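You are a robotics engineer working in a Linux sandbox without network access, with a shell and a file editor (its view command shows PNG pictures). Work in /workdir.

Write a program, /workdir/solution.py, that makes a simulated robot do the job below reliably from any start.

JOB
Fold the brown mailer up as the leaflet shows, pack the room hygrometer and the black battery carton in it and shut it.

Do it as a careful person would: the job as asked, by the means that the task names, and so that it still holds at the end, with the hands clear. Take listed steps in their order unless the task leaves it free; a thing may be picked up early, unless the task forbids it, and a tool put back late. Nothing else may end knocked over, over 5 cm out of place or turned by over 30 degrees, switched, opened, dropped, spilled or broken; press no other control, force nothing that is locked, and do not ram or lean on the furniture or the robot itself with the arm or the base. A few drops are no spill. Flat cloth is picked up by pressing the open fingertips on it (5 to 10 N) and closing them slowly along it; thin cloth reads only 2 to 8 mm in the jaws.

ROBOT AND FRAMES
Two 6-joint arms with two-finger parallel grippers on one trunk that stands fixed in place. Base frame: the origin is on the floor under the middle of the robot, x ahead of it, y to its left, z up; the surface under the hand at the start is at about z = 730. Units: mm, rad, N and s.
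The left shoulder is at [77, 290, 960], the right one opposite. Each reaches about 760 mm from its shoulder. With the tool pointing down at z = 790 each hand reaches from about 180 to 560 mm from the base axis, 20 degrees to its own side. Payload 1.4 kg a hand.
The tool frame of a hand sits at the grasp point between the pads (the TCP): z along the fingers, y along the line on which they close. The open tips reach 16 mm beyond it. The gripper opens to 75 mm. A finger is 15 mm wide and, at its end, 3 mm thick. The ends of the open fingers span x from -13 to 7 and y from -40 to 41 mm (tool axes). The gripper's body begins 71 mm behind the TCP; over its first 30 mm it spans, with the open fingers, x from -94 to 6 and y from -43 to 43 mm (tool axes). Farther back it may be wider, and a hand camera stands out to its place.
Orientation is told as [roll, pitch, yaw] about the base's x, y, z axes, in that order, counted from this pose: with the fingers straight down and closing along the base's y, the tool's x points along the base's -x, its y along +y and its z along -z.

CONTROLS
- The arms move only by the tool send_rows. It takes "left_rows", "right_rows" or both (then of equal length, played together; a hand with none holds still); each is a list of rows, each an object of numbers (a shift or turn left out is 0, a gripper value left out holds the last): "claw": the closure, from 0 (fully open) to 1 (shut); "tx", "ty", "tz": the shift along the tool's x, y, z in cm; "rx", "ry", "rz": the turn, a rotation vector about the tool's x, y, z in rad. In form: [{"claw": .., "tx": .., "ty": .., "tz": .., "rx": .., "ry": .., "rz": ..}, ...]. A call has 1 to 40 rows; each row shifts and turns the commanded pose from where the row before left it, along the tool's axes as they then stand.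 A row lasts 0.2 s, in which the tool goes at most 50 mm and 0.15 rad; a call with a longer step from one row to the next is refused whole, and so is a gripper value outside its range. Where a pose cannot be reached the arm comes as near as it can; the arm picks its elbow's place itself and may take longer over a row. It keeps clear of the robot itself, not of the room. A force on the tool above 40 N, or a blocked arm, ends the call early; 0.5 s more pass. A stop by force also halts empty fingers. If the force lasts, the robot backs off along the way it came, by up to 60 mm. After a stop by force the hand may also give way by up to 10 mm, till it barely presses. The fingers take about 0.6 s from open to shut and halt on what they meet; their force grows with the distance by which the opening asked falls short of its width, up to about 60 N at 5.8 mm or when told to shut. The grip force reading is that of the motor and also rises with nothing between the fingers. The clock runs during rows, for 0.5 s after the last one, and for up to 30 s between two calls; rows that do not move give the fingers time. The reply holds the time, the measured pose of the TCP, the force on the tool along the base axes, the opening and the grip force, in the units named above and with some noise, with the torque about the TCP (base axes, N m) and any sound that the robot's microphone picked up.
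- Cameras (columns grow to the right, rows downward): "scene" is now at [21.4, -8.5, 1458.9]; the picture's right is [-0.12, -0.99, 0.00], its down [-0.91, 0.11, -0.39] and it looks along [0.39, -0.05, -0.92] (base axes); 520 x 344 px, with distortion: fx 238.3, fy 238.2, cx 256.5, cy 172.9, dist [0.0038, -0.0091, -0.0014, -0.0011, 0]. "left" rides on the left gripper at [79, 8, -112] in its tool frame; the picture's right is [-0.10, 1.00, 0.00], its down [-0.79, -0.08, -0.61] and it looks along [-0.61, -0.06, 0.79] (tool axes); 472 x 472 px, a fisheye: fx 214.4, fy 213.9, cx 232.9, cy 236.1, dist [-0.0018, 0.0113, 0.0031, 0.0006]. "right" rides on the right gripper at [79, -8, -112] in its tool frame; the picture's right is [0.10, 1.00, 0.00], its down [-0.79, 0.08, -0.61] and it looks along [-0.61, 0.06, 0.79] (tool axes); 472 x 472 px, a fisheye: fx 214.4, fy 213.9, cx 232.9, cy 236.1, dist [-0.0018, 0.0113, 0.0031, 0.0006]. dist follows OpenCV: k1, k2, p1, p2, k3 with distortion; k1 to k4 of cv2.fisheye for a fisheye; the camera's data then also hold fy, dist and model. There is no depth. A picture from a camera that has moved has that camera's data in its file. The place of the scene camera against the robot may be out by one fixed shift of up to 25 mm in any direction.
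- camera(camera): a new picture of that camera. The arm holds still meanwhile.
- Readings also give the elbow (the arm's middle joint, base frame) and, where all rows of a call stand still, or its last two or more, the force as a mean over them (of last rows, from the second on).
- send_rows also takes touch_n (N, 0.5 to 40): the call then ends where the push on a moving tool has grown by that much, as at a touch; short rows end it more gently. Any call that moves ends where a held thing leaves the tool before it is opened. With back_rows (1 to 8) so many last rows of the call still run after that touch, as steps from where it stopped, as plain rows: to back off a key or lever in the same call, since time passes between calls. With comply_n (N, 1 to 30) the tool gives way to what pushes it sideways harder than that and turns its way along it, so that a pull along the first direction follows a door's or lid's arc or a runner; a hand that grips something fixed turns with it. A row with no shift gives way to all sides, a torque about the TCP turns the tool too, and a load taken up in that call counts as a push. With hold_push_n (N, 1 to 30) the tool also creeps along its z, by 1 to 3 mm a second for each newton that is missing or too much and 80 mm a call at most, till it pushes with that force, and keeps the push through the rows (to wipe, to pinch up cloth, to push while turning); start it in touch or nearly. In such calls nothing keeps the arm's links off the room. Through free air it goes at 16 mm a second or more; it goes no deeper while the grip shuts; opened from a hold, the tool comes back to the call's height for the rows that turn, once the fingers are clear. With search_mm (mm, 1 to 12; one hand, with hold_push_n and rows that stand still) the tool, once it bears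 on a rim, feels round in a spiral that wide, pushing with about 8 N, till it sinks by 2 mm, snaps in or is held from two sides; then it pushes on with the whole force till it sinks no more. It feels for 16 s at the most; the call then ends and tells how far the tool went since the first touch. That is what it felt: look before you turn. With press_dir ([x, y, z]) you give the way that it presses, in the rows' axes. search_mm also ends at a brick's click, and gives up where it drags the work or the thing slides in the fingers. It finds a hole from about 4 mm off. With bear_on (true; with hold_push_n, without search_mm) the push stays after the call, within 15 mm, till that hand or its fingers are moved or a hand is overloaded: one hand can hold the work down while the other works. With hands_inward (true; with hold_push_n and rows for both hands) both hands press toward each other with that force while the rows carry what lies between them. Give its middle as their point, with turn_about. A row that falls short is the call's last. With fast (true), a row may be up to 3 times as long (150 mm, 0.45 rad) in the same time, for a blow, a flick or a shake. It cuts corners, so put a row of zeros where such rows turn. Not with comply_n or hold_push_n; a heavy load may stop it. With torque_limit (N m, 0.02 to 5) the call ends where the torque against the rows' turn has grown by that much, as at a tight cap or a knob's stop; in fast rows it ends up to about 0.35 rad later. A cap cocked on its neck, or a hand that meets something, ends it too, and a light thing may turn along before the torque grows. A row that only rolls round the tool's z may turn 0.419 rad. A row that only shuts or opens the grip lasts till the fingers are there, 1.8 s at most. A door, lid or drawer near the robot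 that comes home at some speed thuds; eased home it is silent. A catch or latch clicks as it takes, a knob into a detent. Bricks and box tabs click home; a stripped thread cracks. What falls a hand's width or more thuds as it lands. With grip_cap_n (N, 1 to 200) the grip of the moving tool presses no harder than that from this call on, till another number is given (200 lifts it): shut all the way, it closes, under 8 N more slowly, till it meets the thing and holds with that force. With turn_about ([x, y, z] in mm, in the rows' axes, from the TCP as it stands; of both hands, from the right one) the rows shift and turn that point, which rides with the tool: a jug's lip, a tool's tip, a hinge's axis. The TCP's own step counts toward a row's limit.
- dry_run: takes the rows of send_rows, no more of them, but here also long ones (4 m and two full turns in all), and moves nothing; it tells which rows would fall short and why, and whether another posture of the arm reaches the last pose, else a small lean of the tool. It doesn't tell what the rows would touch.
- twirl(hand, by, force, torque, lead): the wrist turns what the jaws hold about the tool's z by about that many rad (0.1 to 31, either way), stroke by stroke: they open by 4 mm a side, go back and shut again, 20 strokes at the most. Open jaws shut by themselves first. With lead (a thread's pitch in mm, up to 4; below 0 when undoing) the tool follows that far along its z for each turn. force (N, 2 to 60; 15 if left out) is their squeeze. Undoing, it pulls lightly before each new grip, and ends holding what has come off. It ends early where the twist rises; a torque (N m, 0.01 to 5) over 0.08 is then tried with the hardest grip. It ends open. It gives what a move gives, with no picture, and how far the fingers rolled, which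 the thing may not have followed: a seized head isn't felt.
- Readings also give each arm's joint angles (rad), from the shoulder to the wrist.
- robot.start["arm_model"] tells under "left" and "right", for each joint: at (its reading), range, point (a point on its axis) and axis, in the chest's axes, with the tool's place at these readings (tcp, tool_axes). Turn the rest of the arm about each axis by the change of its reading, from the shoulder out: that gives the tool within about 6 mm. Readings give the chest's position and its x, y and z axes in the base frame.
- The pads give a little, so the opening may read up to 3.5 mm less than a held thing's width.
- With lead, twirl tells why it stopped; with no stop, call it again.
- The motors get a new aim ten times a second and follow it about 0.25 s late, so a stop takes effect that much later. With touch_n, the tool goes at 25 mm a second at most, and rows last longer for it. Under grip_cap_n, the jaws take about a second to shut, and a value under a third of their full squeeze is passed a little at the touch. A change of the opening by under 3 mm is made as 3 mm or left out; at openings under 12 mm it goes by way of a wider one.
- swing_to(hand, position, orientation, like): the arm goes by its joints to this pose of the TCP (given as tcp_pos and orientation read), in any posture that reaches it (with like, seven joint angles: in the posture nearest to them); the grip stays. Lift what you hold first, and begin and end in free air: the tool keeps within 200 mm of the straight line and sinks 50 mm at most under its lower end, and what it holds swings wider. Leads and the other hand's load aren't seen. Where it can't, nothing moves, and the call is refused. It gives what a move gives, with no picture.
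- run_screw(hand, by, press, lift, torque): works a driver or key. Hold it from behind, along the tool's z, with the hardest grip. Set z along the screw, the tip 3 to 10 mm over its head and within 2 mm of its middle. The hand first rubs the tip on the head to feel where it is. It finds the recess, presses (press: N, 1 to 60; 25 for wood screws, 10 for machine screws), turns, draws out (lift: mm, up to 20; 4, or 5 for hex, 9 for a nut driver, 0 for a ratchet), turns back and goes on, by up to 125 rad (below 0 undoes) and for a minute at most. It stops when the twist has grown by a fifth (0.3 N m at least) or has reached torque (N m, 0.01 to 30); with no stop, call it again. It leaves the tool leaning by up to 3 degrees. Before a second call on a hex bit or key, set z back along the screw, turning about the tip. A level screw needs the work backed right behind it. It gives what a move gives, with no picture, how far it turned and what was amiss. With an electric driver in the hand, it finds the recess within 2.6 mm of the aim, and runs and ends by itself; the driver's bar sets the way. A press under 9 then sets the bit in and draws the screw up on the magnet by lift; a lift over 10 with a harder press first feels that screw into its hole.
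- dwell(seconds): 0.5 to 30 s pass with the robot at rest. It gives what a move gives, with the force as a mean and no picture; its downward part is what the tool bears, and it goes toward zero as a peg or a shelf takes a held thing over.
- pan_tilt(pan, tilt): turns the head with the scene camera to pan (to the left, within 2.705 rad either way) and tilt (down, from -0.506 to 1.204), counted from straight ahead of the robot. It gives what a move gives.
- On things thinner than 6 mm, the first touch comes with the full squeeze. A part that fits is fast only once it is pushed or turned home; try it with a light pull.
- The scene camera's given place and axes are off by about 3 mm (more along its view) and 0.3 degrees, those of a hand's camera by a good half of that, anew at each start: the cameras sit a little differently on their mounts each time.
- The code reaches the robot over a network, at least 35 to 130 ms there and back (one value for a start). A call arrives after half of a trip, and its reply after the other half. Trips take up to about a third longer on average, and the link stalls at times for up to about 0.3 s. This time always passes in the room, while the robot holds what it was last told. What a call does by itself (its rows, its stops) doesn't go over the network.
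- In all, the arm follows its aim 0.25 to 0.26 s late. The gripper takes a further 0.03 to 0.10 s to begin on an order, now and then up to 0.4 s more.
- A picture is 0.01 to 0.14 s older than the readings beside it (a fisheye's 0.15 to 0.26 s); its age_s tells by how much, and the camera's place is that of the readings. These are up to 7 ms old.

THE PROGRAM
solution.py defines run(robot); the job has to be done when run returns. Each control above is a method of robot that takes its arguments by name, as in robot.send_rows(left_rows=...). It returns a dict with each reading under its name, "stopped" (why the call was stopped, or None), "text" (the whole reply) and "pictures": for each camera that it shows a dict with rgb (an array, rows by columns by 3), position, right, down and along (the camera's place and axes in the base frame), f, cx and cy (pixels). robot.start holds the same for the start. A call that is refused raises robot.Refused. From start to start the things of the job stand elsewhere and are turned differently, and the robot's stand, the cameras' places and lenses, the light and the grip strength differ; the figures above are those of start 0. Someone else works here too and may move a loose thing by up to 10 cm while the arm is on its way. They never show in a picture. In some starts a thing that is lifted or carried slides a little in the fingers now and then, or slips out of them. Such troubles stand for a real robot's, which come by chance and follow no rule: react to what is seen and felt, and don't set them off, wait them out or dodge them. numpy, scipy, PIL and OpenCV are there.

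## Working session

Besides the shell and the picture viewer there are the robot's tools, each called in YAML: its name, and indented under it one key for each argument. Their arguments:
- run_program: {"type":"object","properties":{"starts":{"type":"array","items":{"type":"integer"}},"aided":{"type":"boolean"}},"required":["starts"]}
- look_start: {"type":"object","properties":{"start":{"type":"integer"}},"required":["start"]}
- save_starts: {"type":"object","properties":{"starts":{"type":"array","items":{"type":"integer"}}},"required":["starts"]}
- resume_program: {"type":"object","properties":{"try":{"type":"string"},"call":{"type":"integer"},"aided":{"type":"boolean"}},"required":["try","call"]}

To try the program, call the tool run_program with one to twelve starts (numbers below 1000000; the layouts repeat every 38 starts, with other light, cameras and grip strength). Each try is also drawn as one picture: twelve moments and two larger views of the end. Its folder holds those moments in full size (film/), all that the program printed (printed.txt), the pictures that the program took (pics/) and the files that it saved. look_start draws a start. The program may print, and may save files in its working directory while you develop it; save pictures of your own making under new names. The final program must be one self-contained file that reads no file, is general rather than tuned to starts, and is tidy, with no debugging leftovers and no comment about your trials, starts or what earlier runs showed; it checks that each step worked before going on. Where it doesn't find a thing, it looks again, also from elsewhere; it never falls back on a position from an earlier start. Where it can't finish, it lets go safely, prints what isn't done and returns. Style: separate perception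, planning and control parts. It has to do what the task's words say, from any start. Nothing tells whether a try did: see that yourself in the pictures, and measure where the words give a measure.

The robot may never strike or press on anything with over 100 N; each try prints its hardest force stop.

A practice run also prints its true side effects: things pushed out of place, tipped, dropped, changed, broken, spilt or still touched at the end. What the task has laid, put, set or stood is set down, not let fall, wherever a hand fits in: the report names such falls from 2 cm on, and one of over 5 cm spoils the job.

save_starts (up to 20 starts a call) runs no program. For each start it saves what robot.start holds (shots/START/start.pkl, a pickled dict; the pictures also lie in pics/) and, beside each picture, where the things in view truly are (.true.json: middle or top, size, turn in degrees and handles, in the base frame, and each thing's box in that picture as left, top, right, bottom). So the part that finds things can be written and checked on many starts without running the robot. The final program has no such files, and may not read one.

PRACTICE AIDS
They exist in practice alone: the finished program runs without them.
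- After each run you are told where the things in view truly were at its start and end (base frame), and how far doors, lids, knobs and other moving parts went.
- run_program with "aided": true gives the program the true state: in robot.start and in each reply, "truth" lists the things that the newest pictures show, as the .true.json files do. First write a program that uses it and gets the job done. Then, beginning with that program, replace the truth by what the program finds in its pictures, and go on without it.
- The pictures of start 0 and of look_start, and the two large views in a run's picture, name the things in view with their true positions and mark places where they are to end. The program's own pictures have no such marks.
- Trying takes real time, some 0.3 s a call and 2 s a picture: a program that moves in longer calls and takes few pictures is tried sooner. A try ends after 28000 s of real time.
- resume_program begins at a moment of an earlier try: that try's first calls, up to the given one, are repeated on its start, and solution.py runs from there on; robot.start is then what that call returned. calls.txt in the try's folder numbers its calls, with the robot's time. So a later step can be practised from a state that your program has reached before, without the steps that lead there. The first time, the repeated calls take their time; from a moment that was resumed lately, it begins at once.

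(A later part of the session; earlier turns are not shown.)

```bash
cd /workdir; sed -n 331,600p src/f_steps.py; cat src/g_job.py
```

```text
    rig.play({hand: [Key(low, force=-5 * UP, rows=4)], holder: [Key(upright.p, upright.axes, rows=4)]}, rest=2)
    for _ in range(3):
        if rig.where(hand)[0][2] - low[2] > 1.5:
            rig.follow(hand, Key(), rest=2)
    grip(rig, hand, thickest=7)
    rig.move(hand, Key(force=-8 * UP))
    let_go(rig, holder)
    rig.belief.expect(4, F=UPRIGHT, B=UPRIGHT)
    look_along(rig, holder, [{}, {"B": 70}, {"B": 48}, {"F": 78}])
    front, back = rig.belief.folds["F"], rig.belief.folds["B"]
    if min(front, back) < 82:
        raise Trouble("the walls slipped in the grip")
    if abs(front - back) > 4:
        rig.ear_creep = lag + back - front
        raise Trouble("the walls stand unevenly in the grip")
    return rig.height(hand) + EAR_LEVER * ((front + back) / 2 - UPRIGHT)


def set_height(rig, hand, height):
    """Brings the hand that clamps the ears to a height, against their spring."""
    rig.move(hand, Key(rig.where(hand)[0] + (height - rig.height(hand)) * UP, force=-5 * UP), rest=2)
    for _ in range(5):
        miss = height - rig.height(hand)
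        if abs(miss) > 0.8:
            rig.move(hand, Key(rig.aim(hand)[0] + miss * UP), rest=2)


def roll_wall(rig, hand):
    """Rolls a side wall over the ears while the other hand holds the box down."""
    holder = OTHER[hand]
    reach_under(rig, hand, 215, -8, roll_key(hand, 0).axes)
    level = Key(*rig.aim(holder), rig.force(holder))
    rig.move(holder, tilted(rig, holder, -3, 10))
    for angles in ((20, 40, 60), (80, 100, 120), (140, 155, 170), (185, 200), (215, 230), (245, 260)):
        rig.move(hand, *(roll_key(hand, angle) for angle in angles))
        rig.belief.expect(5, **rolled_folds(hand, angles[-1]))
    rig.move(holder, level)


def seat_wall(rig, hand, clamp_height=None):
    """Squeezes the rolled wall flat and presses it down until its tabs click into the bottom.
    It only goes down while the front and the back wall stand upright."""
    clicks = rig.clicks
    rig.move(hand, Key(at(hand, 100, -8, 18), wall_grip(hand).axes, NO_FORCE, 28, TIP, rows=2))
    for change in (0, -1.5, 1.5, 0):
        if clamp_height:
            set_height(rig, OTHER[hand], clamp_height + change)
        for _ in range(4):
            rig.move(hand, Key(force=NO_FORCE), Key(gap=22, rows=2), wall_grip(hand, z=18), Key(gap=0, rows=2), rest=4, grip_cap_n=200)
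            if rig.gap(hand) < 10.5:
                break
        rig.move(hand, Key(rig.where(hand)[0]), rest=3, grip_cap_n=7)
        if rig.squeeze(hand) > 20:
            rig.move(hand, Key(gap=14, rows=2), Key(gap=0), rest=5, grip_cap_n=9)
        for force in (8, 14, 19):
            if rig.clicks == clicks:
                rig.move(hand, Key(force=-force * UP), rest=3)
        if rig.clicks > clicks:
            rig.belief.expect(3, **{hand[0] + "o": 90, hand[0] + "t": 82, hand[0] + "i": 98})
            return
    raise Trouble(f"the {hand} wall did not click in")


def hold_wall(rig, hand):
    key = wall_grip(hand)
    rig.approach(hand, hover(key.p - 95 * key.axes[:, 2], key.axes))
    rig.trim(hand, Key(key.p, gap=36), Key(gap=0, rows=3), rest=3, grip_cap_n=200)
    grip(rig, hand, 5, 12)
    rig.move(hand, Key(force=-8 * UP))


def leave_wall(rig, hand):
    rig.move(hand, Key(force=NO_FORCE), Key(gap=40, rows=4), wall_grip(hand, z=110), Key(gap=OPEN), rest=2, grip_cap_n=200)
    rig.belief.disturb(3, 1)
    rig.see(hand)


def spot_item(rig, name, item, near=None, floor=0.0):
    """Looks for an item with a camera, on the whole table or near a spot (x, y, yaw)."""
    height, picture = floor + item.size[2], rig.picture(name)
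    if near is None:
        corner, cell, shape = (*WHOLE_TABLE[0][:2], height), *WHOLE_TABLE[1:]
    else:
        corner, cell, shape = (*(near[:2] - 150), height), 2, (150, 150)
    top = rig.top_view(name, picture, corner, cell, shape)
    spot = item.find(top, range(-180, 180, 10))
    return spot if spot is None else item.find(top, spot[2] + np.arange(-8, 9, 2))


def find_item(rig, item):
    """Looks for an item from the head, then from the hands over the box and the table."""
    for pan in (0, 0.3, -0.3):
        rig.robot.pan_tilt(pan=pan, tilt=1.1)
        spot = spot_item(rig, "scene", item)
        if spot is not None:
            return spot
    for y in (rig.belief.place[1], 230, -230, 400, -400):
        hand = "left" if y > 0 else "right"
        overlook(rig, hand, 300, y)
        spot = spot_item(rig, hand, item, vec(400, y, 0))
        rig.park(hand)
        if spot is not None:
            return spot
    raise Trouble(f"the {item.name} was not found")


def in_box_frame(belief, spot):
    return vec(*(belief.axes.T @ (vec(*spot[:2], TABLE_Z) - belief.origin))[:2], spot[2] - belief.place[2])


def pick(rig, hand, item, spot):
    """Picks an item up from a spot on the table. Returns the hand's outward lean."""
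    target = in_box_frame(rig.belief, spot)
    spin, out, width = grasp_choice(rig.belief, hand, item, target)

    def above(height):
        return hover(vec(*target[:2], height), grasp_axes(hand, target[2] + spin, out))

    for height in (90, 40, 40, 40):
        rig.move(hand, above(height))
        rig.trim(hand)
        seen = spot_item(rig, hand, item, spot)
        if seen is None or norm((seen - spot)[:2]) > 30 or abs(wrapped(seen[2] - spot[2])) > 30:
            raise Trouble(f"the {item.name} is not where it was")
        spot, target = seen, in_box_frame(rig.belief, seen)
        if height < 50 and norm((rig.where(hand)[0] - target)[:2]) < 7:
            break
    rig.move(hand, above(30), Key(above(2).p, pace=10), Key(force=-4 * UP), rest=2)
    floor = vec(*target[:2], rig.where(hand)[0][2])
    if floor[2] > 12:
        raise Trouble(f"a finger came down on the {item.name}")
    rig.move(hand, Key(floor + 2 * UP, force=NO_FORCE))
    rig.move(hand, Key(gap=0), rest=6, grip_cap_n=12)
    rig.laden = hand
    rig.move(hand, Key(floor + 35 * UP, pace=10), carrying=True)
    if abs(rig.gap(hand) - width) > 6:
        raise Trouble(f"the {item.name} was missed")
    return out


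def put_in(rig, hand, out):
    """Carries the held item low over the table, lifts it over the side wall and sets it down."""
    above, p = set_down_key(hand, out, 84), rig.aim(hand)[0]
    p = p + rig.belief.axes.T @ X * max(0, 320 - (rig.belief.origin + rig.belief.axes @ p)[0])
    rig.move(hand, Key(p), Key(p, above.axes, swing=True), Key(at(hand, 200, above.p[1], 35)),
             Key(at(hand, 175, above.p[1], 84)), carrying=True)
    rig.look(hand)
    rig.trim(hand, above, carrying=True)
    set_down(rig, hand, above.p)
    rig.move(hand, set_down_key(hand, out, 90), Key(gap=OPEN), grip_cap_n=200)


def set_down(rig, hand, above):
    """Lowers the held item till it stands, then loosens the jaws."""
    floor = above * vec(1, 1, 0)
    rig.move(hand, Key(floor + 20 * UP), Key(floor + 4 * UP, pace=8), Key(force=-4 * UP), rest=2, carrying=True)
    rig.move(hand, Key(rig.where(hand)[0], force=NO_FORCE), Key(gap=rig.gap(hand) + 12, rows=3), rest=2)
    rig.laden = None


def nudge(rig, hand, item, spot):
    """Slides an item that lies in the box away from the walls, under the shut fingertips."""
    start = vec(*np.clip(spot[:2], (-80, -42), (80, 42)), CARD + item.size[2])
    way, axes = (set_down_key(hand, 0, 0).p - vec(*spot[:2], 0)) * vec(1, 1, 0), sided(hand, 90, 5)
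    rig.approach(hand, hover(start + 75 * UP, axes))
    rig.trim(hand, Key(gap=0, rows=3), Key(start + 8 * UP), Key(start, pace=4), Key(force=-4 * UP),
             Key(start + way, force=2 * unit(way) - 4 * UP, pace=5), rest=3)
    rig.move(hand, Key(force=NO_FORCE), Key(start + way + 75 * UP), Key(gap=OPEN))


def hold_lid(rig, hand):
    key = lid_grip(hand, rig.belief.folds)
    rig.approach(hand, hover(key.p - 105 * key.axes[:, 2], key.axes))
    rig.trim(hand, lid_grip(hand, rig.belief.folds), Key(gap=0, rows=4), rest=2, grip_cap_n=200)
    grip(rig, hand)
    rig.move(hand, Key(force=-10 * UP))


def fold_wing(rig, hand):
    """Folds a wing right onto the lid, which the other hand holds; it springs back to square."""
    name = hand[0] + "w"
    first = min(rig.belief.folds[name], 90) - 25
    start = wing_key(hand, rig.belief.folds, first)
    rig.approach(hand, hover(start.p - 70 * start.axes[:, 2], start.axes))
    folds = rig.belief.folds
    rig.trim(hand, Key(gap=0, rows=3), wing_key(hand, folds, first))
    rig.move(hand, *(wing_key(hand, folds, angle, 5) for angle in np.linspace(first + 25, 170, 10)),
             wing_key(hand, folds, 170, 7), rest=2)
    rig.move(hand, *(wing_key(hand, folds, angle) for angle in (140, 115, 90, 65)), Key(at(hand, 150, 10, 210)),
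             Key(gap=OPEN, rows=2))
    rig.belief.disturb(3, 2)
    rig.belief.expect(3, L=folds["L"] + 2)
    return measure(rig, hand, name, 92, 0)


def swing_wing(rig, hand, *angles):
    keys = [wing_grip(hand, {**rig.belief.folds, hand[0] + "w": angle}) for angle in angles]
    rig.move(hand, *keys)
    rig.belief.expect(3, **{hand[0] + "w": angles[-1]})
    rig.belief.disturb(3, 2)


def hold_wing(rig, hand):
    """Holds the box and its lid by a wing, drawn aside so that the hand is clear of the tuck flap."""
    rig.approach(hand, wing_hover(hand, rig.belief.folds), wing_hover(hand, rig.belief.folds, 110))
    rig.trim(hand, Key(wing_grip(hand, rig.belief.folds).p, gap=40), Key(gap=0, rows=4), rest=2, grip_cap_n=200)
    grip(rig, hand)
    rig.move(hand, Key(force=-8 * UP))
    swing_wing(rig, hand, 78, 66, 55)


def leave_wing(rig, hand):
    swing_wing(rig, hand, 66, 78, 90)
    folds = rig.belief.folds
    rig.move(hand, Key(force=NO_FORCE), Key(gap=40, rows=3), Key(wing_hover(hand, folds).p), Key(wing_hover(hand, folds, 150).p))
    rig.park(hand)


def lid_angle(belief):
    return belief.folds["L"] + belief.folds["B"] - 90


def crease_tuck(rig, hand):
    """Takes the tuck flap by its faces and bends it forward, while the other hand holds the box."""
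    def key(tuck, gap=0.0):
        return crease_key(hand, lid_angle(rig.belief), tuck, gap)

    first = rig.belief.folds["T"]
    start = key(first, OPEN)
    rig.approach(hand, hover(start.p - 45 * start.axes[:, 2], start.axes, start.tip))
    rig.trim(hand, key(first, 40), key(first, 20), key(first, 10), key(first), rest=3, grip_cap_n=200)
    grip(rig, hand)
    keys = [key(tuck) for tuck in range(int(first) + 6, 96, 6) if rig.reaches(hand, key(tuck))]
    rig.move(hand, *keys, rest=3)
    rig.move(hand, *keys[:5:-1])
    let_go(rig, hand)
    rig.belief.expect(8, T=42)


def wedge_tuck(rig, hand):
    """Presses the tuck flap under with one fingertip till the other finger backs the lid."""
    def landing(height):
        key = wedge_key(hand, lid_angle(rig.belief), rig.belief.folds["T"], 0, OPEN)
        return hover(key.p + height * UP, key.axes, key.tip)

    rig.approach(hand, landing(30), Key(rig.aim(hand)[0] + 45 * UP))
    lid, first = lid_angle(rig.belief), rig.belief.folds["T"]
    rig.trim(hand, Key(landing(0).p, pace=10))
    for share in (0.1, 0.2, 0.35, 0.5, 0.65, 0.8, 0.9, 1):
        tuck = first + share * (120 - first)
        rig.follow(hand, wedge_key(hand, lid, tuck, -12 * share, np.interp(tuck, (70, 120), (30, 0)),
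                                   np.interp(share, (0, 0.3), (0, 3))))
    rig.follow(hand, wedge_key(hand, lid, 120, -12, 0, 3), rest=3)
    rig.belief.expect(5, L=lid, T=117)


def close_lid(rig, hand):
    """Swings the wedged lid down till the tuck flap is behind the front wall, then presses it home."""
    rig.arms[hand].bias *= 0.4
    rig.move(hand, *(wedge_key(hand, lid, 120, lid - 26, 0, 2) for lid in (13, 20, 27, 34, 41, 48, 55, 62, 68, 74)), rest=2)
    axes, gap = rig.aim(hand)[1], rig.gap(hand)
    p = rig.aim(hand, finger(axes, gap, UP))[0]
    rig.move(hand, *(Key(p, about(X, lean) @ sided(hand, 90, 25), -3 * UP, gap + wider, finger(axes, gap + wider, UP), rows=2)
                     for lean, wider in ((42, 0), (35, 0), (28, 3), (21, 7), (14, 14), (8, 24))))
    rig.move(hand, Key(p * vec(1, 1, 0) - 4 * Y + 68 * UP, force=-5 * UP, pace=5), rest=2)
    rig.move(hand, Key(force=-12 * UP), rest=3)
    rig.move(hand, Key(force=NO_FORCE), Key(vec(p[0], p[1], 150), gap=OPEN), rest=3)
    rig.belief.disturb(10, 3)
    rig.belief.expect(5, T=90)
    return measure(rig, hand, "L", 90, 75, 55, 35)
from f_steps import *

# ============================================================================================
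# The job: its stages, their checks and the way back from trouble
# ============================================================================================


class Job:
    def __init__(self, rig):
        self.rig, self.done = rig, []
        self.first_hand, self.wall_hand = "left", None

    @property
    def folds(self):
        return self.rig.belief.folds

    def better_place(self, needs, slack=5.0):
        """Where the box should go for the next step; None if it lies well enough."""
        table, belief = self.rig.table(), self.rig.belief
        cost, place = needs.best_place(table, belief)
        return place if needs.cost_here(table, belief) > cost + slack else None

    def shift(self, needs, *holders):
        for _ in range(3):
            place = self.better_place(needs)
            if place is None:
                return
            if len(holders) == 1:
                self.rig.park(OTHER[holders[0]])
            carry(self.rig, holders, place)

    def survey(self):
        rig = self.rig
        rig.park(*SIDE)
        for tilt in (1.1, 0.95, 1.2):
            rig.robot.pan_tilt(pan=0, tilt=tilt)
            rig.overview = rig.picture("scene")
            guesses = blank_guesses(rig.top_view("scene", rig.overview, *WHOLE_TABLE))
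            rig.belief.move_to(guesses[0], 25, 4)
            if rig.look("scene", picture=rig.overview, places=guesses):
                rig.first_place = rig.belief.place
                return
        raise Trouble("the mailer was not found")

    def raise_front(self):
        rig = self.rig
        costs = {hand: pinch_needs(hand).best_place(rig.table(), rig.belief)[0] for hand in SIDE}
        hand = self.first_hand = min(costs, key=costs.get)
        for _ in range(6):
            for _ in range(5):
                place = self.better_place(pinch_needs(hand))
                if place is None:
                    break
                drag(rig, stroke_toward(rig.table(), rig.belief.place, place))
            rig.park(OTHER[hand])
            if pinch_front(rig, hand) > 55:
                return
        raise Trouble("the front wall does not stay up")

    def set_front(self):
        if self.folds["F"] < 55:
            self.raise_front()
        if not any(press_front(self.rig, self.first_hand) > least for least in (77, 75, 72)):
            raise Trouble("the front wall does not stay up")

    def fold_ears(self, hand, last):
        rig, holder = self.rig, OTHER[hand]
        rig.park(hand)
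        hold_front(rig, holder)
        self.shift(ear_needs(hand), holder)
        for name, fold in (("fe", fold_front_ear), ("be", fold_back_ear)):
            if not any(self.folds[hand[0] + name] > 78 or fold(rig, hand) > 78 for _ in range(3)):
                raise Trouble("an ear does not stay folded")
        self.shift(raise_needs() if last else ear_needs(holder), holder)
        leave_front(rig, holder)

    def first_ears(self):
        self.fold_ears(OTHER[self.first_hand], False)

    def second_ears(self):
        self.fold_ears(self.first_hand, True)

    def first_wall(self):
        rig, hand = self.rig, OTHER[self.first_hand]
        rig.park(OTHER[hand])
        hold_back_ear(rig, hand)
        turn_back(rig, hand)
        while self.folds["B"] < self.folds["F"] - 3:
            hand = OTHER[hand]
            hold_back_ear(rig, hand)
            self.shift(roll_needs(), hand, OTHER[hand])
            let_go(rig, OTHER[hand])
            turn_back(rig, hand)
        clamp_height = clamp_ears(rig, OTHER[hand])
        roll_wall(rig, hand)
        seat_wall(rig, hand, clamp_height)
        self.wall_hand = hand
        leave_wall(rig, hand)
        let_go(rig, OTHER[hand], 100)

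    def second_wall(self):
        rig, hand = self.rig, OTHER[self.wall_hand]
        hold_wall(rig, self.wall_hand)
        self.shift(roll_needs(), self.wall_hand)
        roll_wall(rig, hand)
        seat_wall(rig, hand)
        leave_wall(rig, hand)
        self.shift(shut_needs(), self.wall_hand)
        leave_wall(rig, self.wall_hand)

    def pack(self, item):
        rig = self.rig
        rig.park(*SIDE)
        spot = find_item(rig, item)
        target = in_box_frame(rig.belief, spot)
        hand = "left" if target[0] < 0 else "right"
        if abs(target[0]) > HALF_LENGTH or abs(target[1]) > HALF_WIDTH:
            put_in(rig, hand, pick(rig, hand, item, spot))
        else:
            rig.move(hand, hover(set_down_key(hand, 10, 90).p, set_down_key(hand, 10, 90).axes))
        for _ in range(4):
            rig.see(hand)
            spot = spot_item(rig, hand, item, rig.belief.place, CARD)
            target = None if spot is None else in_box_frame(rig.belief, spot)
            if spot is None or abs(target[0]) > HALF_LENGTH or abs(target[1]) > HALF_WIDTH:
                break
            if lies_inside(item, target):
                return
            nudge(rig, hand, item, target)
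        raise Trouble(f"the {item.name} does not lie in the box")

    def pack_hygrometer(self):
        self.pack(HYGROMETER)

    def pack_carton(self):
        self.pack(CARTON)

    def fold_wings(self):
        rig = self.rig
        rig.park(*SIDE)
        for hand in ("right", "left"):
            hold_lid(rig, OTHER[hand])
            if not any(self.folds[hand[0] + "w"] > 80 or fold_wing(rig, hand) > 80 for _ in range(3)):
                raise Trouble("a wing does not stay folded")
            let_go(rig, OTHER[hand], 80)
            rig.park("left")

    def shut(self):
        rig = self.rig
        hold_wing(rig, "left")
        crease_tuck(rig, "right")
        wedge_tuck(rig, "right")
        leave_wing(rig, "left")
        if close_lid(rig, "right") < 85:
            raise Trouble("the lid does not stay shut")
        rig.park(*SIDE)

    STAGES = [
        (survey, "finding the mailer", []),
        (raise_front, "raising the front wall", ["F"]),
        (set_front, "setting the front wall upright", ["F"]),
        (first_ears, "folding the ears of one side", ["F", "lfe", "lbe", "rfe", "rbe"]),
        (second_ears, "folding the ears of the other side", ["F", "lfe", "lbe", "rfe", "rbe"]),
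        (first_wall, "rolling one side wall", ["B", "lo", "ro"]),
        (second_wall, "rolling the other side wall", ["lo", "ro"]),
        (pack_hygrometer, "packing the hygrometer", ["L"]),
        (pack_carton, "packing the battery carton", ["L"]),
        (fold_wings, "folding the lid's wings", ["L", "lw", "rw"]),
        (shut, "shutting the lid", ["L", "T"]),
    ]

    def attempt(self, stage, title, unsure):
        """Runs a stage; after trouble the hands draw back and it starts again from what is then seen."""
        for again in range(4):
            try:
                if again and unsure:
                    take_stock(self.rig, unsure)
                stage(self)
                return True
            except (Trouble, self.rig.robot.Refused) as trouble:
                self.report(f"Trouble in {title}: {trouble}")
            for hand in sorted(SIDE, key=lambda hand: self.rig.gap(hand) < 12 and self.rig.squeeze(hand) > 20):
                withdraw(self.rig, hand)
        return False

    report = staticmethod(print)

    def run(self):
        for stage, title, unsure in self.STAGES:
            if title not in self.done:
                if not self.attempt(stage, title, unsure):
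                    break
                self.done.append(title)
        undone = [title for _, title, _ in self.STAGES if title not in self.done]
        self.report("Not done: " + "; ".join(undone) if undone else "The mailer is folded, packed and shut.")


def run(robot):
    Job(Rig(robot)).run()
```

```bash
cd /workdir; cat src/b_fit.py
```

```text
from a_geometry import *

# ============================================================================================
# Perception: cameras, fitting the folded blank to a picture, the belief
# ============================================================================================


class Camera:
    def __init__(self, picture):
        self.position = vec(*picture["position"])
        u, _, vt = np.linalg.svd(np.c_[picture["right"], picture["down"], picture["along"]])
        self.axes = u @ vt
        self.focal, self.centre = vec(picture["f"], picture["fy"]), vec(picture["cx"], picture["cy"])
        self.dist, self.fisheye = vec(*picture["dist"]), picture["model"] == "fisheye"

    def project(self, points):
        local, k = (points - self.position) @ self.axes, self.dist
        if self.fisheye:
            r = np.hypot(local[..., 0], local[..., 1]) + 1e-9
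            t = np.arctan2(r, local[..., 2])
            gain = t * np.polyval([*k[::-1], 1], t * t) / r
            return local[..., :2] * gain[..., None] * self.focal + self.centre
        x, y = (local[..., i] / np.maximum(local[..., 2], 1e-3) for i in (0, 1))
        r2 = np.minimum(x * x + y * y, 4)
        gain = np.polyval([k[4], k[1], k[0], 1], r2)
        return np.stack([x * gain + 2 * k[2] * x * y + k[3] * (r2 + 2 * x * x),
                         y * gain + 2 * k[3] * x * y + k[2] * (r2 + 2 * y * y)], -1) * self.focal + self.centre


def sample(image, pixels):
    maps = [pixels[..., k].reshape(len(pixels), -1).astype(np.float32) for k in (0, 1)]
    return cv2.remap(image, *maps, cv2.INTER_LINEAR).reshape(pixels.shape[:-1] + image.shape[2:])


def grid(origin, row_step, column_step, rows, columns):
    return origin + np.arange(rows)[:, None, None] * row_step + np.arange(columns)[:, None] * column_step


def mount_offset(picture, tcp, axes):
    """How far a hand camera sits off its stated place (tool axes), told by the open fingertips."""
    camera, grey, cell = Camera(picture), picture["rgb"].astype(np.float32).mean(2), 0.25
    ends, faces = [], []
    for side in (-1, 1):
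        patch = sample(grey, camera.project(grid(tcp + axes @ vec(18, 27 * side, 16), -cell * axes[:, 0],
                                                 cell * side * axes[:, 1], 90, 90)))
        dark, light = np.percentile(patch, 4), np.median(patch[:, :12])
        finger = patch < (dark + light) / 2
        if light < 2 * dark or finger[:8].any() or finger[:, :8].any() or not finger[-1].any():
            return None
        top = finger.any(1).argmax()
        ends.append(18 - cell * top)
        faces.append(side * (27 + cell * finger[top + 8:top + 24].argmax(1).mean()))
    eye = axes.T @ (camera.position - tcp)
    seen = vec(np.mean(ends), np.mean(faces), 16)
    offset = vec(TIP_SEEN_X, 0, 16) - eye - (seen - eye) * TIP_SEEN_GAP / (faces[1] - faces[0])
    return offset if norm(offset) < 9 else None


TIP_SEEN_X, TIP_SEEN_GAP = 6.0, 76.0


class View:
    """A picture made ready for edge search. The camera's pose is corrected about the pivot."""

    def __init__(self, picture, pivot=None, offset=0.0):
        self.camera, self.rgb = Camera(picture), picture["rgb"]
        self.position, self.axes = self.camera.position + offset, self.camera.axes
        self.pivot = self.position if pivot is None else pivot
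        rgb = self.rgb.astype(np.float32)
        grey, soft = rgb[..., :2].mean(2), cv2.GaussianBlur(rgb, (0, 0), 1)
        self.shade = np.log(grey + 2)
        warmth, level = np.log((soft[..., 0] + 4) / (soft[..., 2] + 4)), np.percentile(grey[grey > 15], 75)
        brown = np.percentile(warmth[grey > 0.7 * level], 75)
        usable = (soft[..., 0] > 0.27 * level) & (warmth > brown - np.where(soft[..., 0] > 0.5 * level, 0.22, 0.1))
        self.usable = cv2.erode(usable.astype(np.uint8), np.ones((3, 3), np.uint8)).astype(np.float32)

    def placed(self, x):
        """The camera in the box frame. x: the box's x, y and yaw, the camera's shift and turn."""
        box, error = turn(x[2] * UP), turn(x[6:9])
        self.camera.axes = box.T @ error @ self.axes
        self.camera.position = box.T @ (self.pivot + error @ (self.position - self.pivot) + x[3:6]
                                        - vec(x[0], x[1], TABLE_Z))
        return self.camera


CUT, CREASE, DOUBLE_CREASE = range(3)


def strokes_of_blank(length=22):
    """Short pieces of the outline and the creases: panel, kind, middle, half chord, outward normal."""
    strokes = []

    def add(panel, kind, a, b, trim):
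        a, b = vec(*a, 0), vec(*b, 0)
        way, size = (b - a) / norm(b - a), norm(b - a) - 2 * trim
        count = max(1, round(size / length)) if size > 11 else 0
        for k in range(count):
            strokes.append((INDEX[panel], kind, a + way * (trim + size * (k + 0.5) / count),
                            way * size / count / 2, np.cross(way, UP)))

    hinges = [(vec(*PANELS[name][1][-1], 0), vec(*PANELS[name][1][0], 0)) for name in FOLDS]
    for name in FOLDS:
        outline = PANELS[name][1]
        if name[1:] == "t":
            add(name, DOUBLE_CREASE, *(vec(*outline[k]) * vec(1.02, 1) for k in (-1, 0)), 4)
        elif name[1:] != "i":
            add(name, CREASE, outline[-1], outline[0], 4)
        for a, b in zip(outline, outline[1:]):
            middle = (vec(*a, 0) + vec(*b, 0)) / 2
            if not any(norm(middle - p) + norm(middle - q) < norm(p - q) + 1e-6 for p, q in hinges):
                add(name, CUT, a, b, 1.5)
    return [np.array(column) for column in zip(*strokes)]


STROKE_PANEL, STROKE_KIND, STROKE_MIDDLE, STROKE_HALF, STROKE_OUT = strokes_of_blank()
MASK_ORIGIN = vec(260, 170)
PANEL_MASKS = np.array([cv2.fillPoly(np.zeros((520, 520), np.uint8),
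                                     [np.int32(np.round((outline + MASK_ORIGIN) * 16))], 1, shift=4)
                        for _, outline in PANELS.values()], bool)
PIXEL_STEP, UNSEEN, GOOD_FIT = 0.5, 0.25, 0.33


def panel_hits(turns, shifts, eye, points):
    """For each panel and point: how far past the point the ray from the eye meets it, or nan."""
    eyes, distance = np.einsum("kji,kj->ki", turns, eye - shifts), norm(points - eye, axis=1)
    rays = np.einsum("kji,nj->kni", turns, (points - eye) / distance[:, None])
    run = -eyes[:, 2:] / np.where(np.abs(rays[..., 2]) < 1e-6, 1e-6, rays[..., 2])
    cell = np.clip(np.round(eyes[:, None, :2] + run[..., None] * rays[..., :2] + MASK_ORIGIN), 0, 519).astype(int)
    met = PANEL_MASKS[np.arange(len(turns))[:, None], cell[..., 1], cell[..., 0]] & (run > 0)
    return np.where(met, run - distance, np.nan)


def dot(a, b):
    return (a * b).sum(-1)


def unit(a):
    return a / (norm(a, axis=-1, keepdims=True) + 1e-9)


class Evidence:
    """The strokes that a camera should see and, for each offset across a stroke in the picture,
    how much the picture looks like that stroke there (0 to 1, UNSEEN where it is covered)."""

    def __init__(self, view, x, folds, reach):
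        camera = view.placed(x)
        turns, shifts = panel_frames(folds)

        def folded(flat):
            return np.einsum("nij,nj->ni", turns[STROKE_PANEL], flat)

        half, normal = folded(STROKE_HALF), turns[STROKE_PANEL, :, 2]
        ray = unit(folded(STROKE_MIDDLE) + shifts[STROKE_PANEL] - camera.position)
        across = unit(np.cross(ray, half))
        across *= np.sign(dot(across, folded(STROKE_OUT)) + 1e-9)[:, None]
        facing, cut = -dot(ray, normal), STROKE_KIND == CUT
        bent = np.array([folds.get(name, 0.0) for name in NAMES])[STROKE_PANEL] > 25
        flat = STROKE_MIDDLE + np.sign(np.where(cut, dot(across, normal), facing))[:, None] * UP * CARD / 2
        middle = folded(flat) + shifts[STROKE_PANEL]

        probes = np.r_[middle - 0.8 * half, middle + 0.8 * half, middle + 4 * across]
        hits = panel_hits(turns, shifts, camera.position, probes).reshape(len(turns), 3, -1)
        hits[STROKE_PANEL, :, np.arange(len(middle))] = np.nan
        hidden = (hits[:, :2] < -np.where(cut, 2.5, 5)).any((0, 1))
        on_table = cut & np.isnan(hits[:, 2]).all(0)

        pixels = camera.project(middle[:, None] + half[:, None] * np.linspace(-0.9, 0.9, 7)[:, None])
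        chord = pixels[:, -1] - pixels[:, 0]
        normals = unit(chord[:, ::-1] * vec(-1, 1))
        scale = dot(camera.project(middle + across) - pixels[:, 3], normals)
        normals *= np.sign(scale)[:, None]
        inside = ((pixels > 2) & (pixels < vec(*view.shade.shape[::-1]) - 3)).all((1, 2))
        plain = cut | (np.abs(facing) > 0.25) & ~(bent & ((facing < 0) | (STROKE_KIND == DOUBLE_CREASE)))
        k = np.flatnonzero(~hidden & inside & plain & (norm(chord, axis=1) > 3))

        pad = 16
        offsets = np.arange(-reach / PIXEL_STEP - pad, reach / PIXEL_STEP + pad + 0.1) * PIXEL_STEP
        likeness, clear = np.zeros((0, len(offsets))), np.zeros((0, len(offsets)), bool)
        if len(k):
            at = pixels[k, None] + normals[k, None, None] * offsets[:, None, None]
            width = np.abs(scale * facing)[k] * np.where(STROKE_KIND[k] == DOUBLE_CREASE, 8, 3.5)
            likeness = self.rate(sample(view.shade, at).mean(2), width, on_table[k], (~cut & ~bent)[k])
            clear = ~maximum_filter1d(sample(view.usable, at).min(2) < 0.5, 9, axis=1)
        keep = clear[:, pad:-pad].mean(1) > 0.3
        self.likeness = np.where(clear, likeness, UNSEEN)[keep, pad:-pad]
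        k = k[keep]
        self.strokes, self.flat, self.normals = k, flat[k], normals[k]
        self.weights = np.sqrt(np.minimum(norm(chord[k], axis=1) / 14, 1))

    @staticmethod
    def rate(profiles, width, on_table, flat_crease):
        """Card on the table is a step to lighter, a flat crease a dark band, the rest any edge."""
        def neighbours(blur, apart):
            smooth, n = gaussian_filter1d(profiles, blur / PIXEL_STEP, axis=1), int(apart / PIXEL_STEP)
            return np.roll(smooth, n, 1), smooth, np.roll(smooth, -n, 1)

        before, _, after = neighbours(0.6, 1.5)
        step = after - before
        before, here, after = neighbours(0.6, 2)
        line = np.minimum(before, after) - here
        band = np.zeros_like(profiles)
        for size, apart in enumerate((2, 3, 5, 8)):
            before, here, after = neighbours(0.35 * apart, apart)
            rows = np.digitize(width, (2.4, 3.9, 6.3)) == size
            band[rows] = ((before + after) / 2 - here - 0.3 * np.abs(before - after))[rows]
        return np.select([on_table[:, None], flat_crease[:, None]],
                         [np.tanh(np.maximum(step, -0.3 * step) / 0.16), np.tanh(np.maximum(band, 0) / 0.05)],
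                         0.8 * np.tanh(np.maximum(np.abs(step), 1.5 * line) / 0.12))

    def pixels(self, view, x, folds):
        turns, shifts = panel_frames(folds)
        panel = STROKE_PANEL[self.strokes]
        return view.placed(x).project(np.einsum("nij,nj->ni", turns[panel], self.flat) + shifts[panel])

    def at(self, offsets, likeness=None):
        likeness = self.likeness if likeness is None else likeness
        last = likeness.shape[1] - 1
        columns = np.clip(np.round(offsets / PIXEL_STEP + last / 2), 0, last).astype(int)
        return likeness[np.arange(len(likeness)), columns]


def folds_of(x):
    return dict(zip(FOLDS, x[9:]))


class Fit:
    """The most likely box pose (3), camera error (6) and fold angles for a picture and a prior."""

    def __init__(self, view, mean, covariance):
        root, rng = np.linalg.cholesky(covariance), np.random.default_rng(0)
        z = np.zeros(len(mean))
        self.x, self.covariance, self.quality, self.cost = mean, covariance, 0.0, 0.0
        self.panels, self.found, self.weights = np.zeros(0, int), np.zeros(0), np.zeros(0)
        evidence = Evidence(view, mean, folds_of(mean), 8)
        if len(evidence.strokes) < 6:
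            return
        doubt = np.percentile(norm(self.slopes(view, evidence, mean, root), axis=1), 90)
        for reach in [r for r in (32, 16) if 3.5 * doubt > r * 0.6] + [8, 4]:
            x = mean + root @ z
            evidence = Evidence(view, x, folds_of(x), reach)
            if len(evidence.strokes) < 6:
                return
            slopes = self.slopes(view, evidence, x, root)
            step, information = self.refine(evidence, slopes, z, self.search(evidence, slopes, z, reach, rng))
            z = z + step
        found = evidence.at(slopes @ step)
        seen = found != UNSEEN
        self.panels, self.found, self.weights = STROKE_PANEL[evidence.strokes[seen]], found[seen], evidence.weights[seen]
        self.x, self.covariance = mean + root @ z, root @ np.linalg.inv(information) @ root.T
        self.quality, self.cost = self.support(*NAMES), z @ z / 2

    def support(self, *names):
        """How well the picture shows these panels' edges where the fit has them."""
        rows = np.isin(self.panels, [INDEX[name] for name in names])
        return float(self.found[rows] @ self.weights[rows] / (self.weights[rows].sum() + 1))

    def score(self):
        return 3 * (self.found - 0.4) @ self.weights - self.cost

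    @staticmethod
    def slopes(view, evidence, x, root):
        """Pixels across each stroke for a standard deviation of each of the prior's components."""
        here = evidence.pixels(view, x, folds_of(x))
        moved = [evidence.pixels(view, x + 0.02 * e, folds_of(x + 0.02 * e)) for e in root.T]
        return dot(np.array(moved) - here, evidence.normals).T / 0.02

    @staticmethod
    def search(evidence, slopes, z, reach, rng):
        """Cross-entropy search on ever less blurred evidence."""
        size, step = len(z), np.zeros(len(z))
        spread = np.linalg.inv(np.eye(size) + slopes.T @ slopes * 48 / len(slopes) / reach**2)
        for _ in range(16):
            blur = max(0.35 * np.sqrt(np.median(dot(slopes @ spread, slopes))), 0.3) / PIXEL_STEP
            likeness = gaussian_filter1d(maximum_filter1d(evidence.likeness, 2 * int(blur) + 1, axis=1), 0.7 * blur, axis=1)
            likeness[:, [0, -1]] = UNSEEN / 2
            tries = step + rng.standard_normal((1200, size)) @ np.linalg.cholesky(spread + 1e-9 * np.eye(size)).T
            scores = 3 * evidence.at(tries @ slopes.T, likeness) @ evidence.weights - dot(z + tries, z + tries) / 2
            best = tries[np.argsort(-scores)[:100]]
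            spread = 0.3 * spread + 0.7 * (best - step).T @ (best - step) / len(best)
            step = best.mean(0)
        return step

    @staticmethod
    def refine(evidence, slopes, z, step):
        """Weighted least squares toward the nearest peak of each stroke's evidence."""
        likeness = np.where(evidence.likeness == UNSEEN, 0, evidence.likeness)
        offsets = (np.arange(likeness.shape[1]) - likeness.shape[1] // 2) * PIXEL_STEP
        for width in (1.5, 1.2, 1, 1):
            pull = likeness**3 * np.exp(-0.5 * ((offsets - (slopes @ step)[:, None]) / width) ** 2) + 1e-9
            weights = evidence.weights * np.minimum(4 * pull.max(1), 1)
            information = np.eye(len(z)) + slopes.T @ (slopes * weights[:, None])
            step = np.linalg.solve(information, slopes.T @ (weights * (pull @ offsets) / pull.sum(1)) - z)
        return step, information


class Belief:
    """A Kalman filter over the box's pose, its folds and the errors of the arms and the scene camera.
    An arm's error is six joint offsets, a shift in base axes and a shift in tool axes."""

    BOX, FOLD = np.arange(3), np.arange(3, 3 + len(FOLDS))
    ERROR = {"left": FOLD[-1] + 1 + np.arange(12), "right": FOLD[-1] + 13 + np.arange(12),
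             "scene": FOLD[-1] + 25 + np.arange(6)}

    def __init__(self):
        arm = [*rad([1.2, 1.5, 1.5, 3.5, 2.5, 2.5]), 14, 14, 14, 1.5, 1.5, 1.5]
        self.covariance = np.diag(np.square([1, 1, 0.01, *[0.2] * len(FOLDS), *arm, *arm, 12, 12, 12, *rad([0.3] * 3)]))
        self.mean = np.zeros(len(self.covariance))
        self.residue = {hand: np.zeros(6) for hand in SIDE}
        self.mount = dict.fromkeys(SIDE)
        for hand, side in SIDE.items():
            tip_error = np.zeros((3, len(self.mean)))
            q = solve_joints(hand, vec(340, 200 * side, 880), TOOL_DOWN)
            tip_error[:, self.ERROR[hand]] = self.error_basis(hand, q)[:3]
            shared = self.covariance @ tip_error.T
            self.covariance -= shared @ np.linalg.solve(tip_error @ shared + 40 * np.eye(3), shared.T)

    @staticmethod
    def error_basis(hand, q):
        p, axes, points, joints = chain(hand, q)
        return np.block([[np.cross(joints, p - points).T, np.eye(3), axes], [joints.T, np.zeros((3, 6))]])

    def arm_error(self, hand, q):
        return self.error_basis(hand, q) @ self.mean[self.ERROR[hand]] + self.residue[hand]

    def true_pose(self, hand, q):
        (p, axes), error = chain(hand, q)[:2], self.arm_error(hand, q)
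        return p + error[:3], turn(error[3:]) @ axes

    def joints_for(self, hand, p, axes, near):
        q = near
        for _ in range(3):
            error = self.arm_error(hand, q)
            q = solve_joints(hand, p - error[:3], turn(-error[3:]) @ axes)
            if q is None:
                break
        return q

    @property
    def origin(self):
        return vec(self.mean[0], self.mean[1], TABLE_Z)

    @property
    def axes(self):
        return turn(self.mean[2] * UP)

    @property
    def place(self):
        return vec(self.mean[0], self.mean[1], wrapped(deg(self.mean[2]) + 90) - 90)

    @property
    def folds(self):
        return dict(zip(FOLDS, self.mean[self.FOLD]))

    def forget(self, index, value, doubt):
        self.covariance[index, :] = self.covariance[:, index] = 0
        self.mean[index], self.covariance[index, index] = value, np.square(doubt)

    def expect(self, doubt, **folds):
        for name, angle in folds.items():
            self.forget(self.FOLD[FOLDS.index(name)], angle, doubt)

    def move_to(self, place, shift, spin):
        """The box has been moved to this place, give or take so many mm and degrees."""
        self.mean[self.BOX] = place[0], place[1], rad(place[2])
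        self.disturb(shift, spin)

    def disturb(self, shift, spin):
        """The box may have moved by about so many mm and degrees."""
        self.covariance[self.BOX, self.BOX] += np.square([shift, shift, rad(spin)])

    def prior(self, name, q, noise):
        """The fit's parameters as a linear map of the state, and their covariance."""
        rows = np.zeros((9 + len(FOLDS), len(self.mean)))
        rows[np.arange(3), self.BOX] = rows[9 + np.arange(len(FOLDS)), self.FOLD] = 1
        rows[3:9, self.ERROR[name]] = np.eye(6) if name == "scene" else self.error_basis(name, q)
        own = np.square([0.2, 0.2, 0.001, *[1.2 * noise] * 3, *[rad(0.5) * noise] * 3, *[0.3] * len(FOLDS)])
        return rows, rows @ self.covariance @ rows.T + np.diag(own)

    def update(self, name, view, q, noise, guesses, places):
        """Takes in the best fit to a view over these guesses, and returns it if it is good enough."""
        rows, covariance = self.prior(name, q, noise)
        fits = []
        for place in places:
            for guess in guesses:
                mean = self.mean.copy()
                mean[self.BOX] = place[0], place[1], rad(place[2])
                mean[[self.FOLD[FOLDS.index(fold)] for fold in guess]] = list(guess.values())
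                fits.append((Fit(view, rows @ mean, covariance), mean))
        fit, mean = max(fits, key=lambda pair: pair[0].score())
        if fit.quality < GOOD_FIT:
            return None
        gain = self.covariance @ rows.T @ np.linalg.inv(covariance)
        self.mean = mean + gain @ (fit.x - rows @ mean)
        self.covariance = self.covariance + gain @ (fit.covariance - covariance) @ gain.T
        if name in SIDE:
            self.residue[name] = (fit.x - rows @ self.mean)[3:9]
        return fit
```

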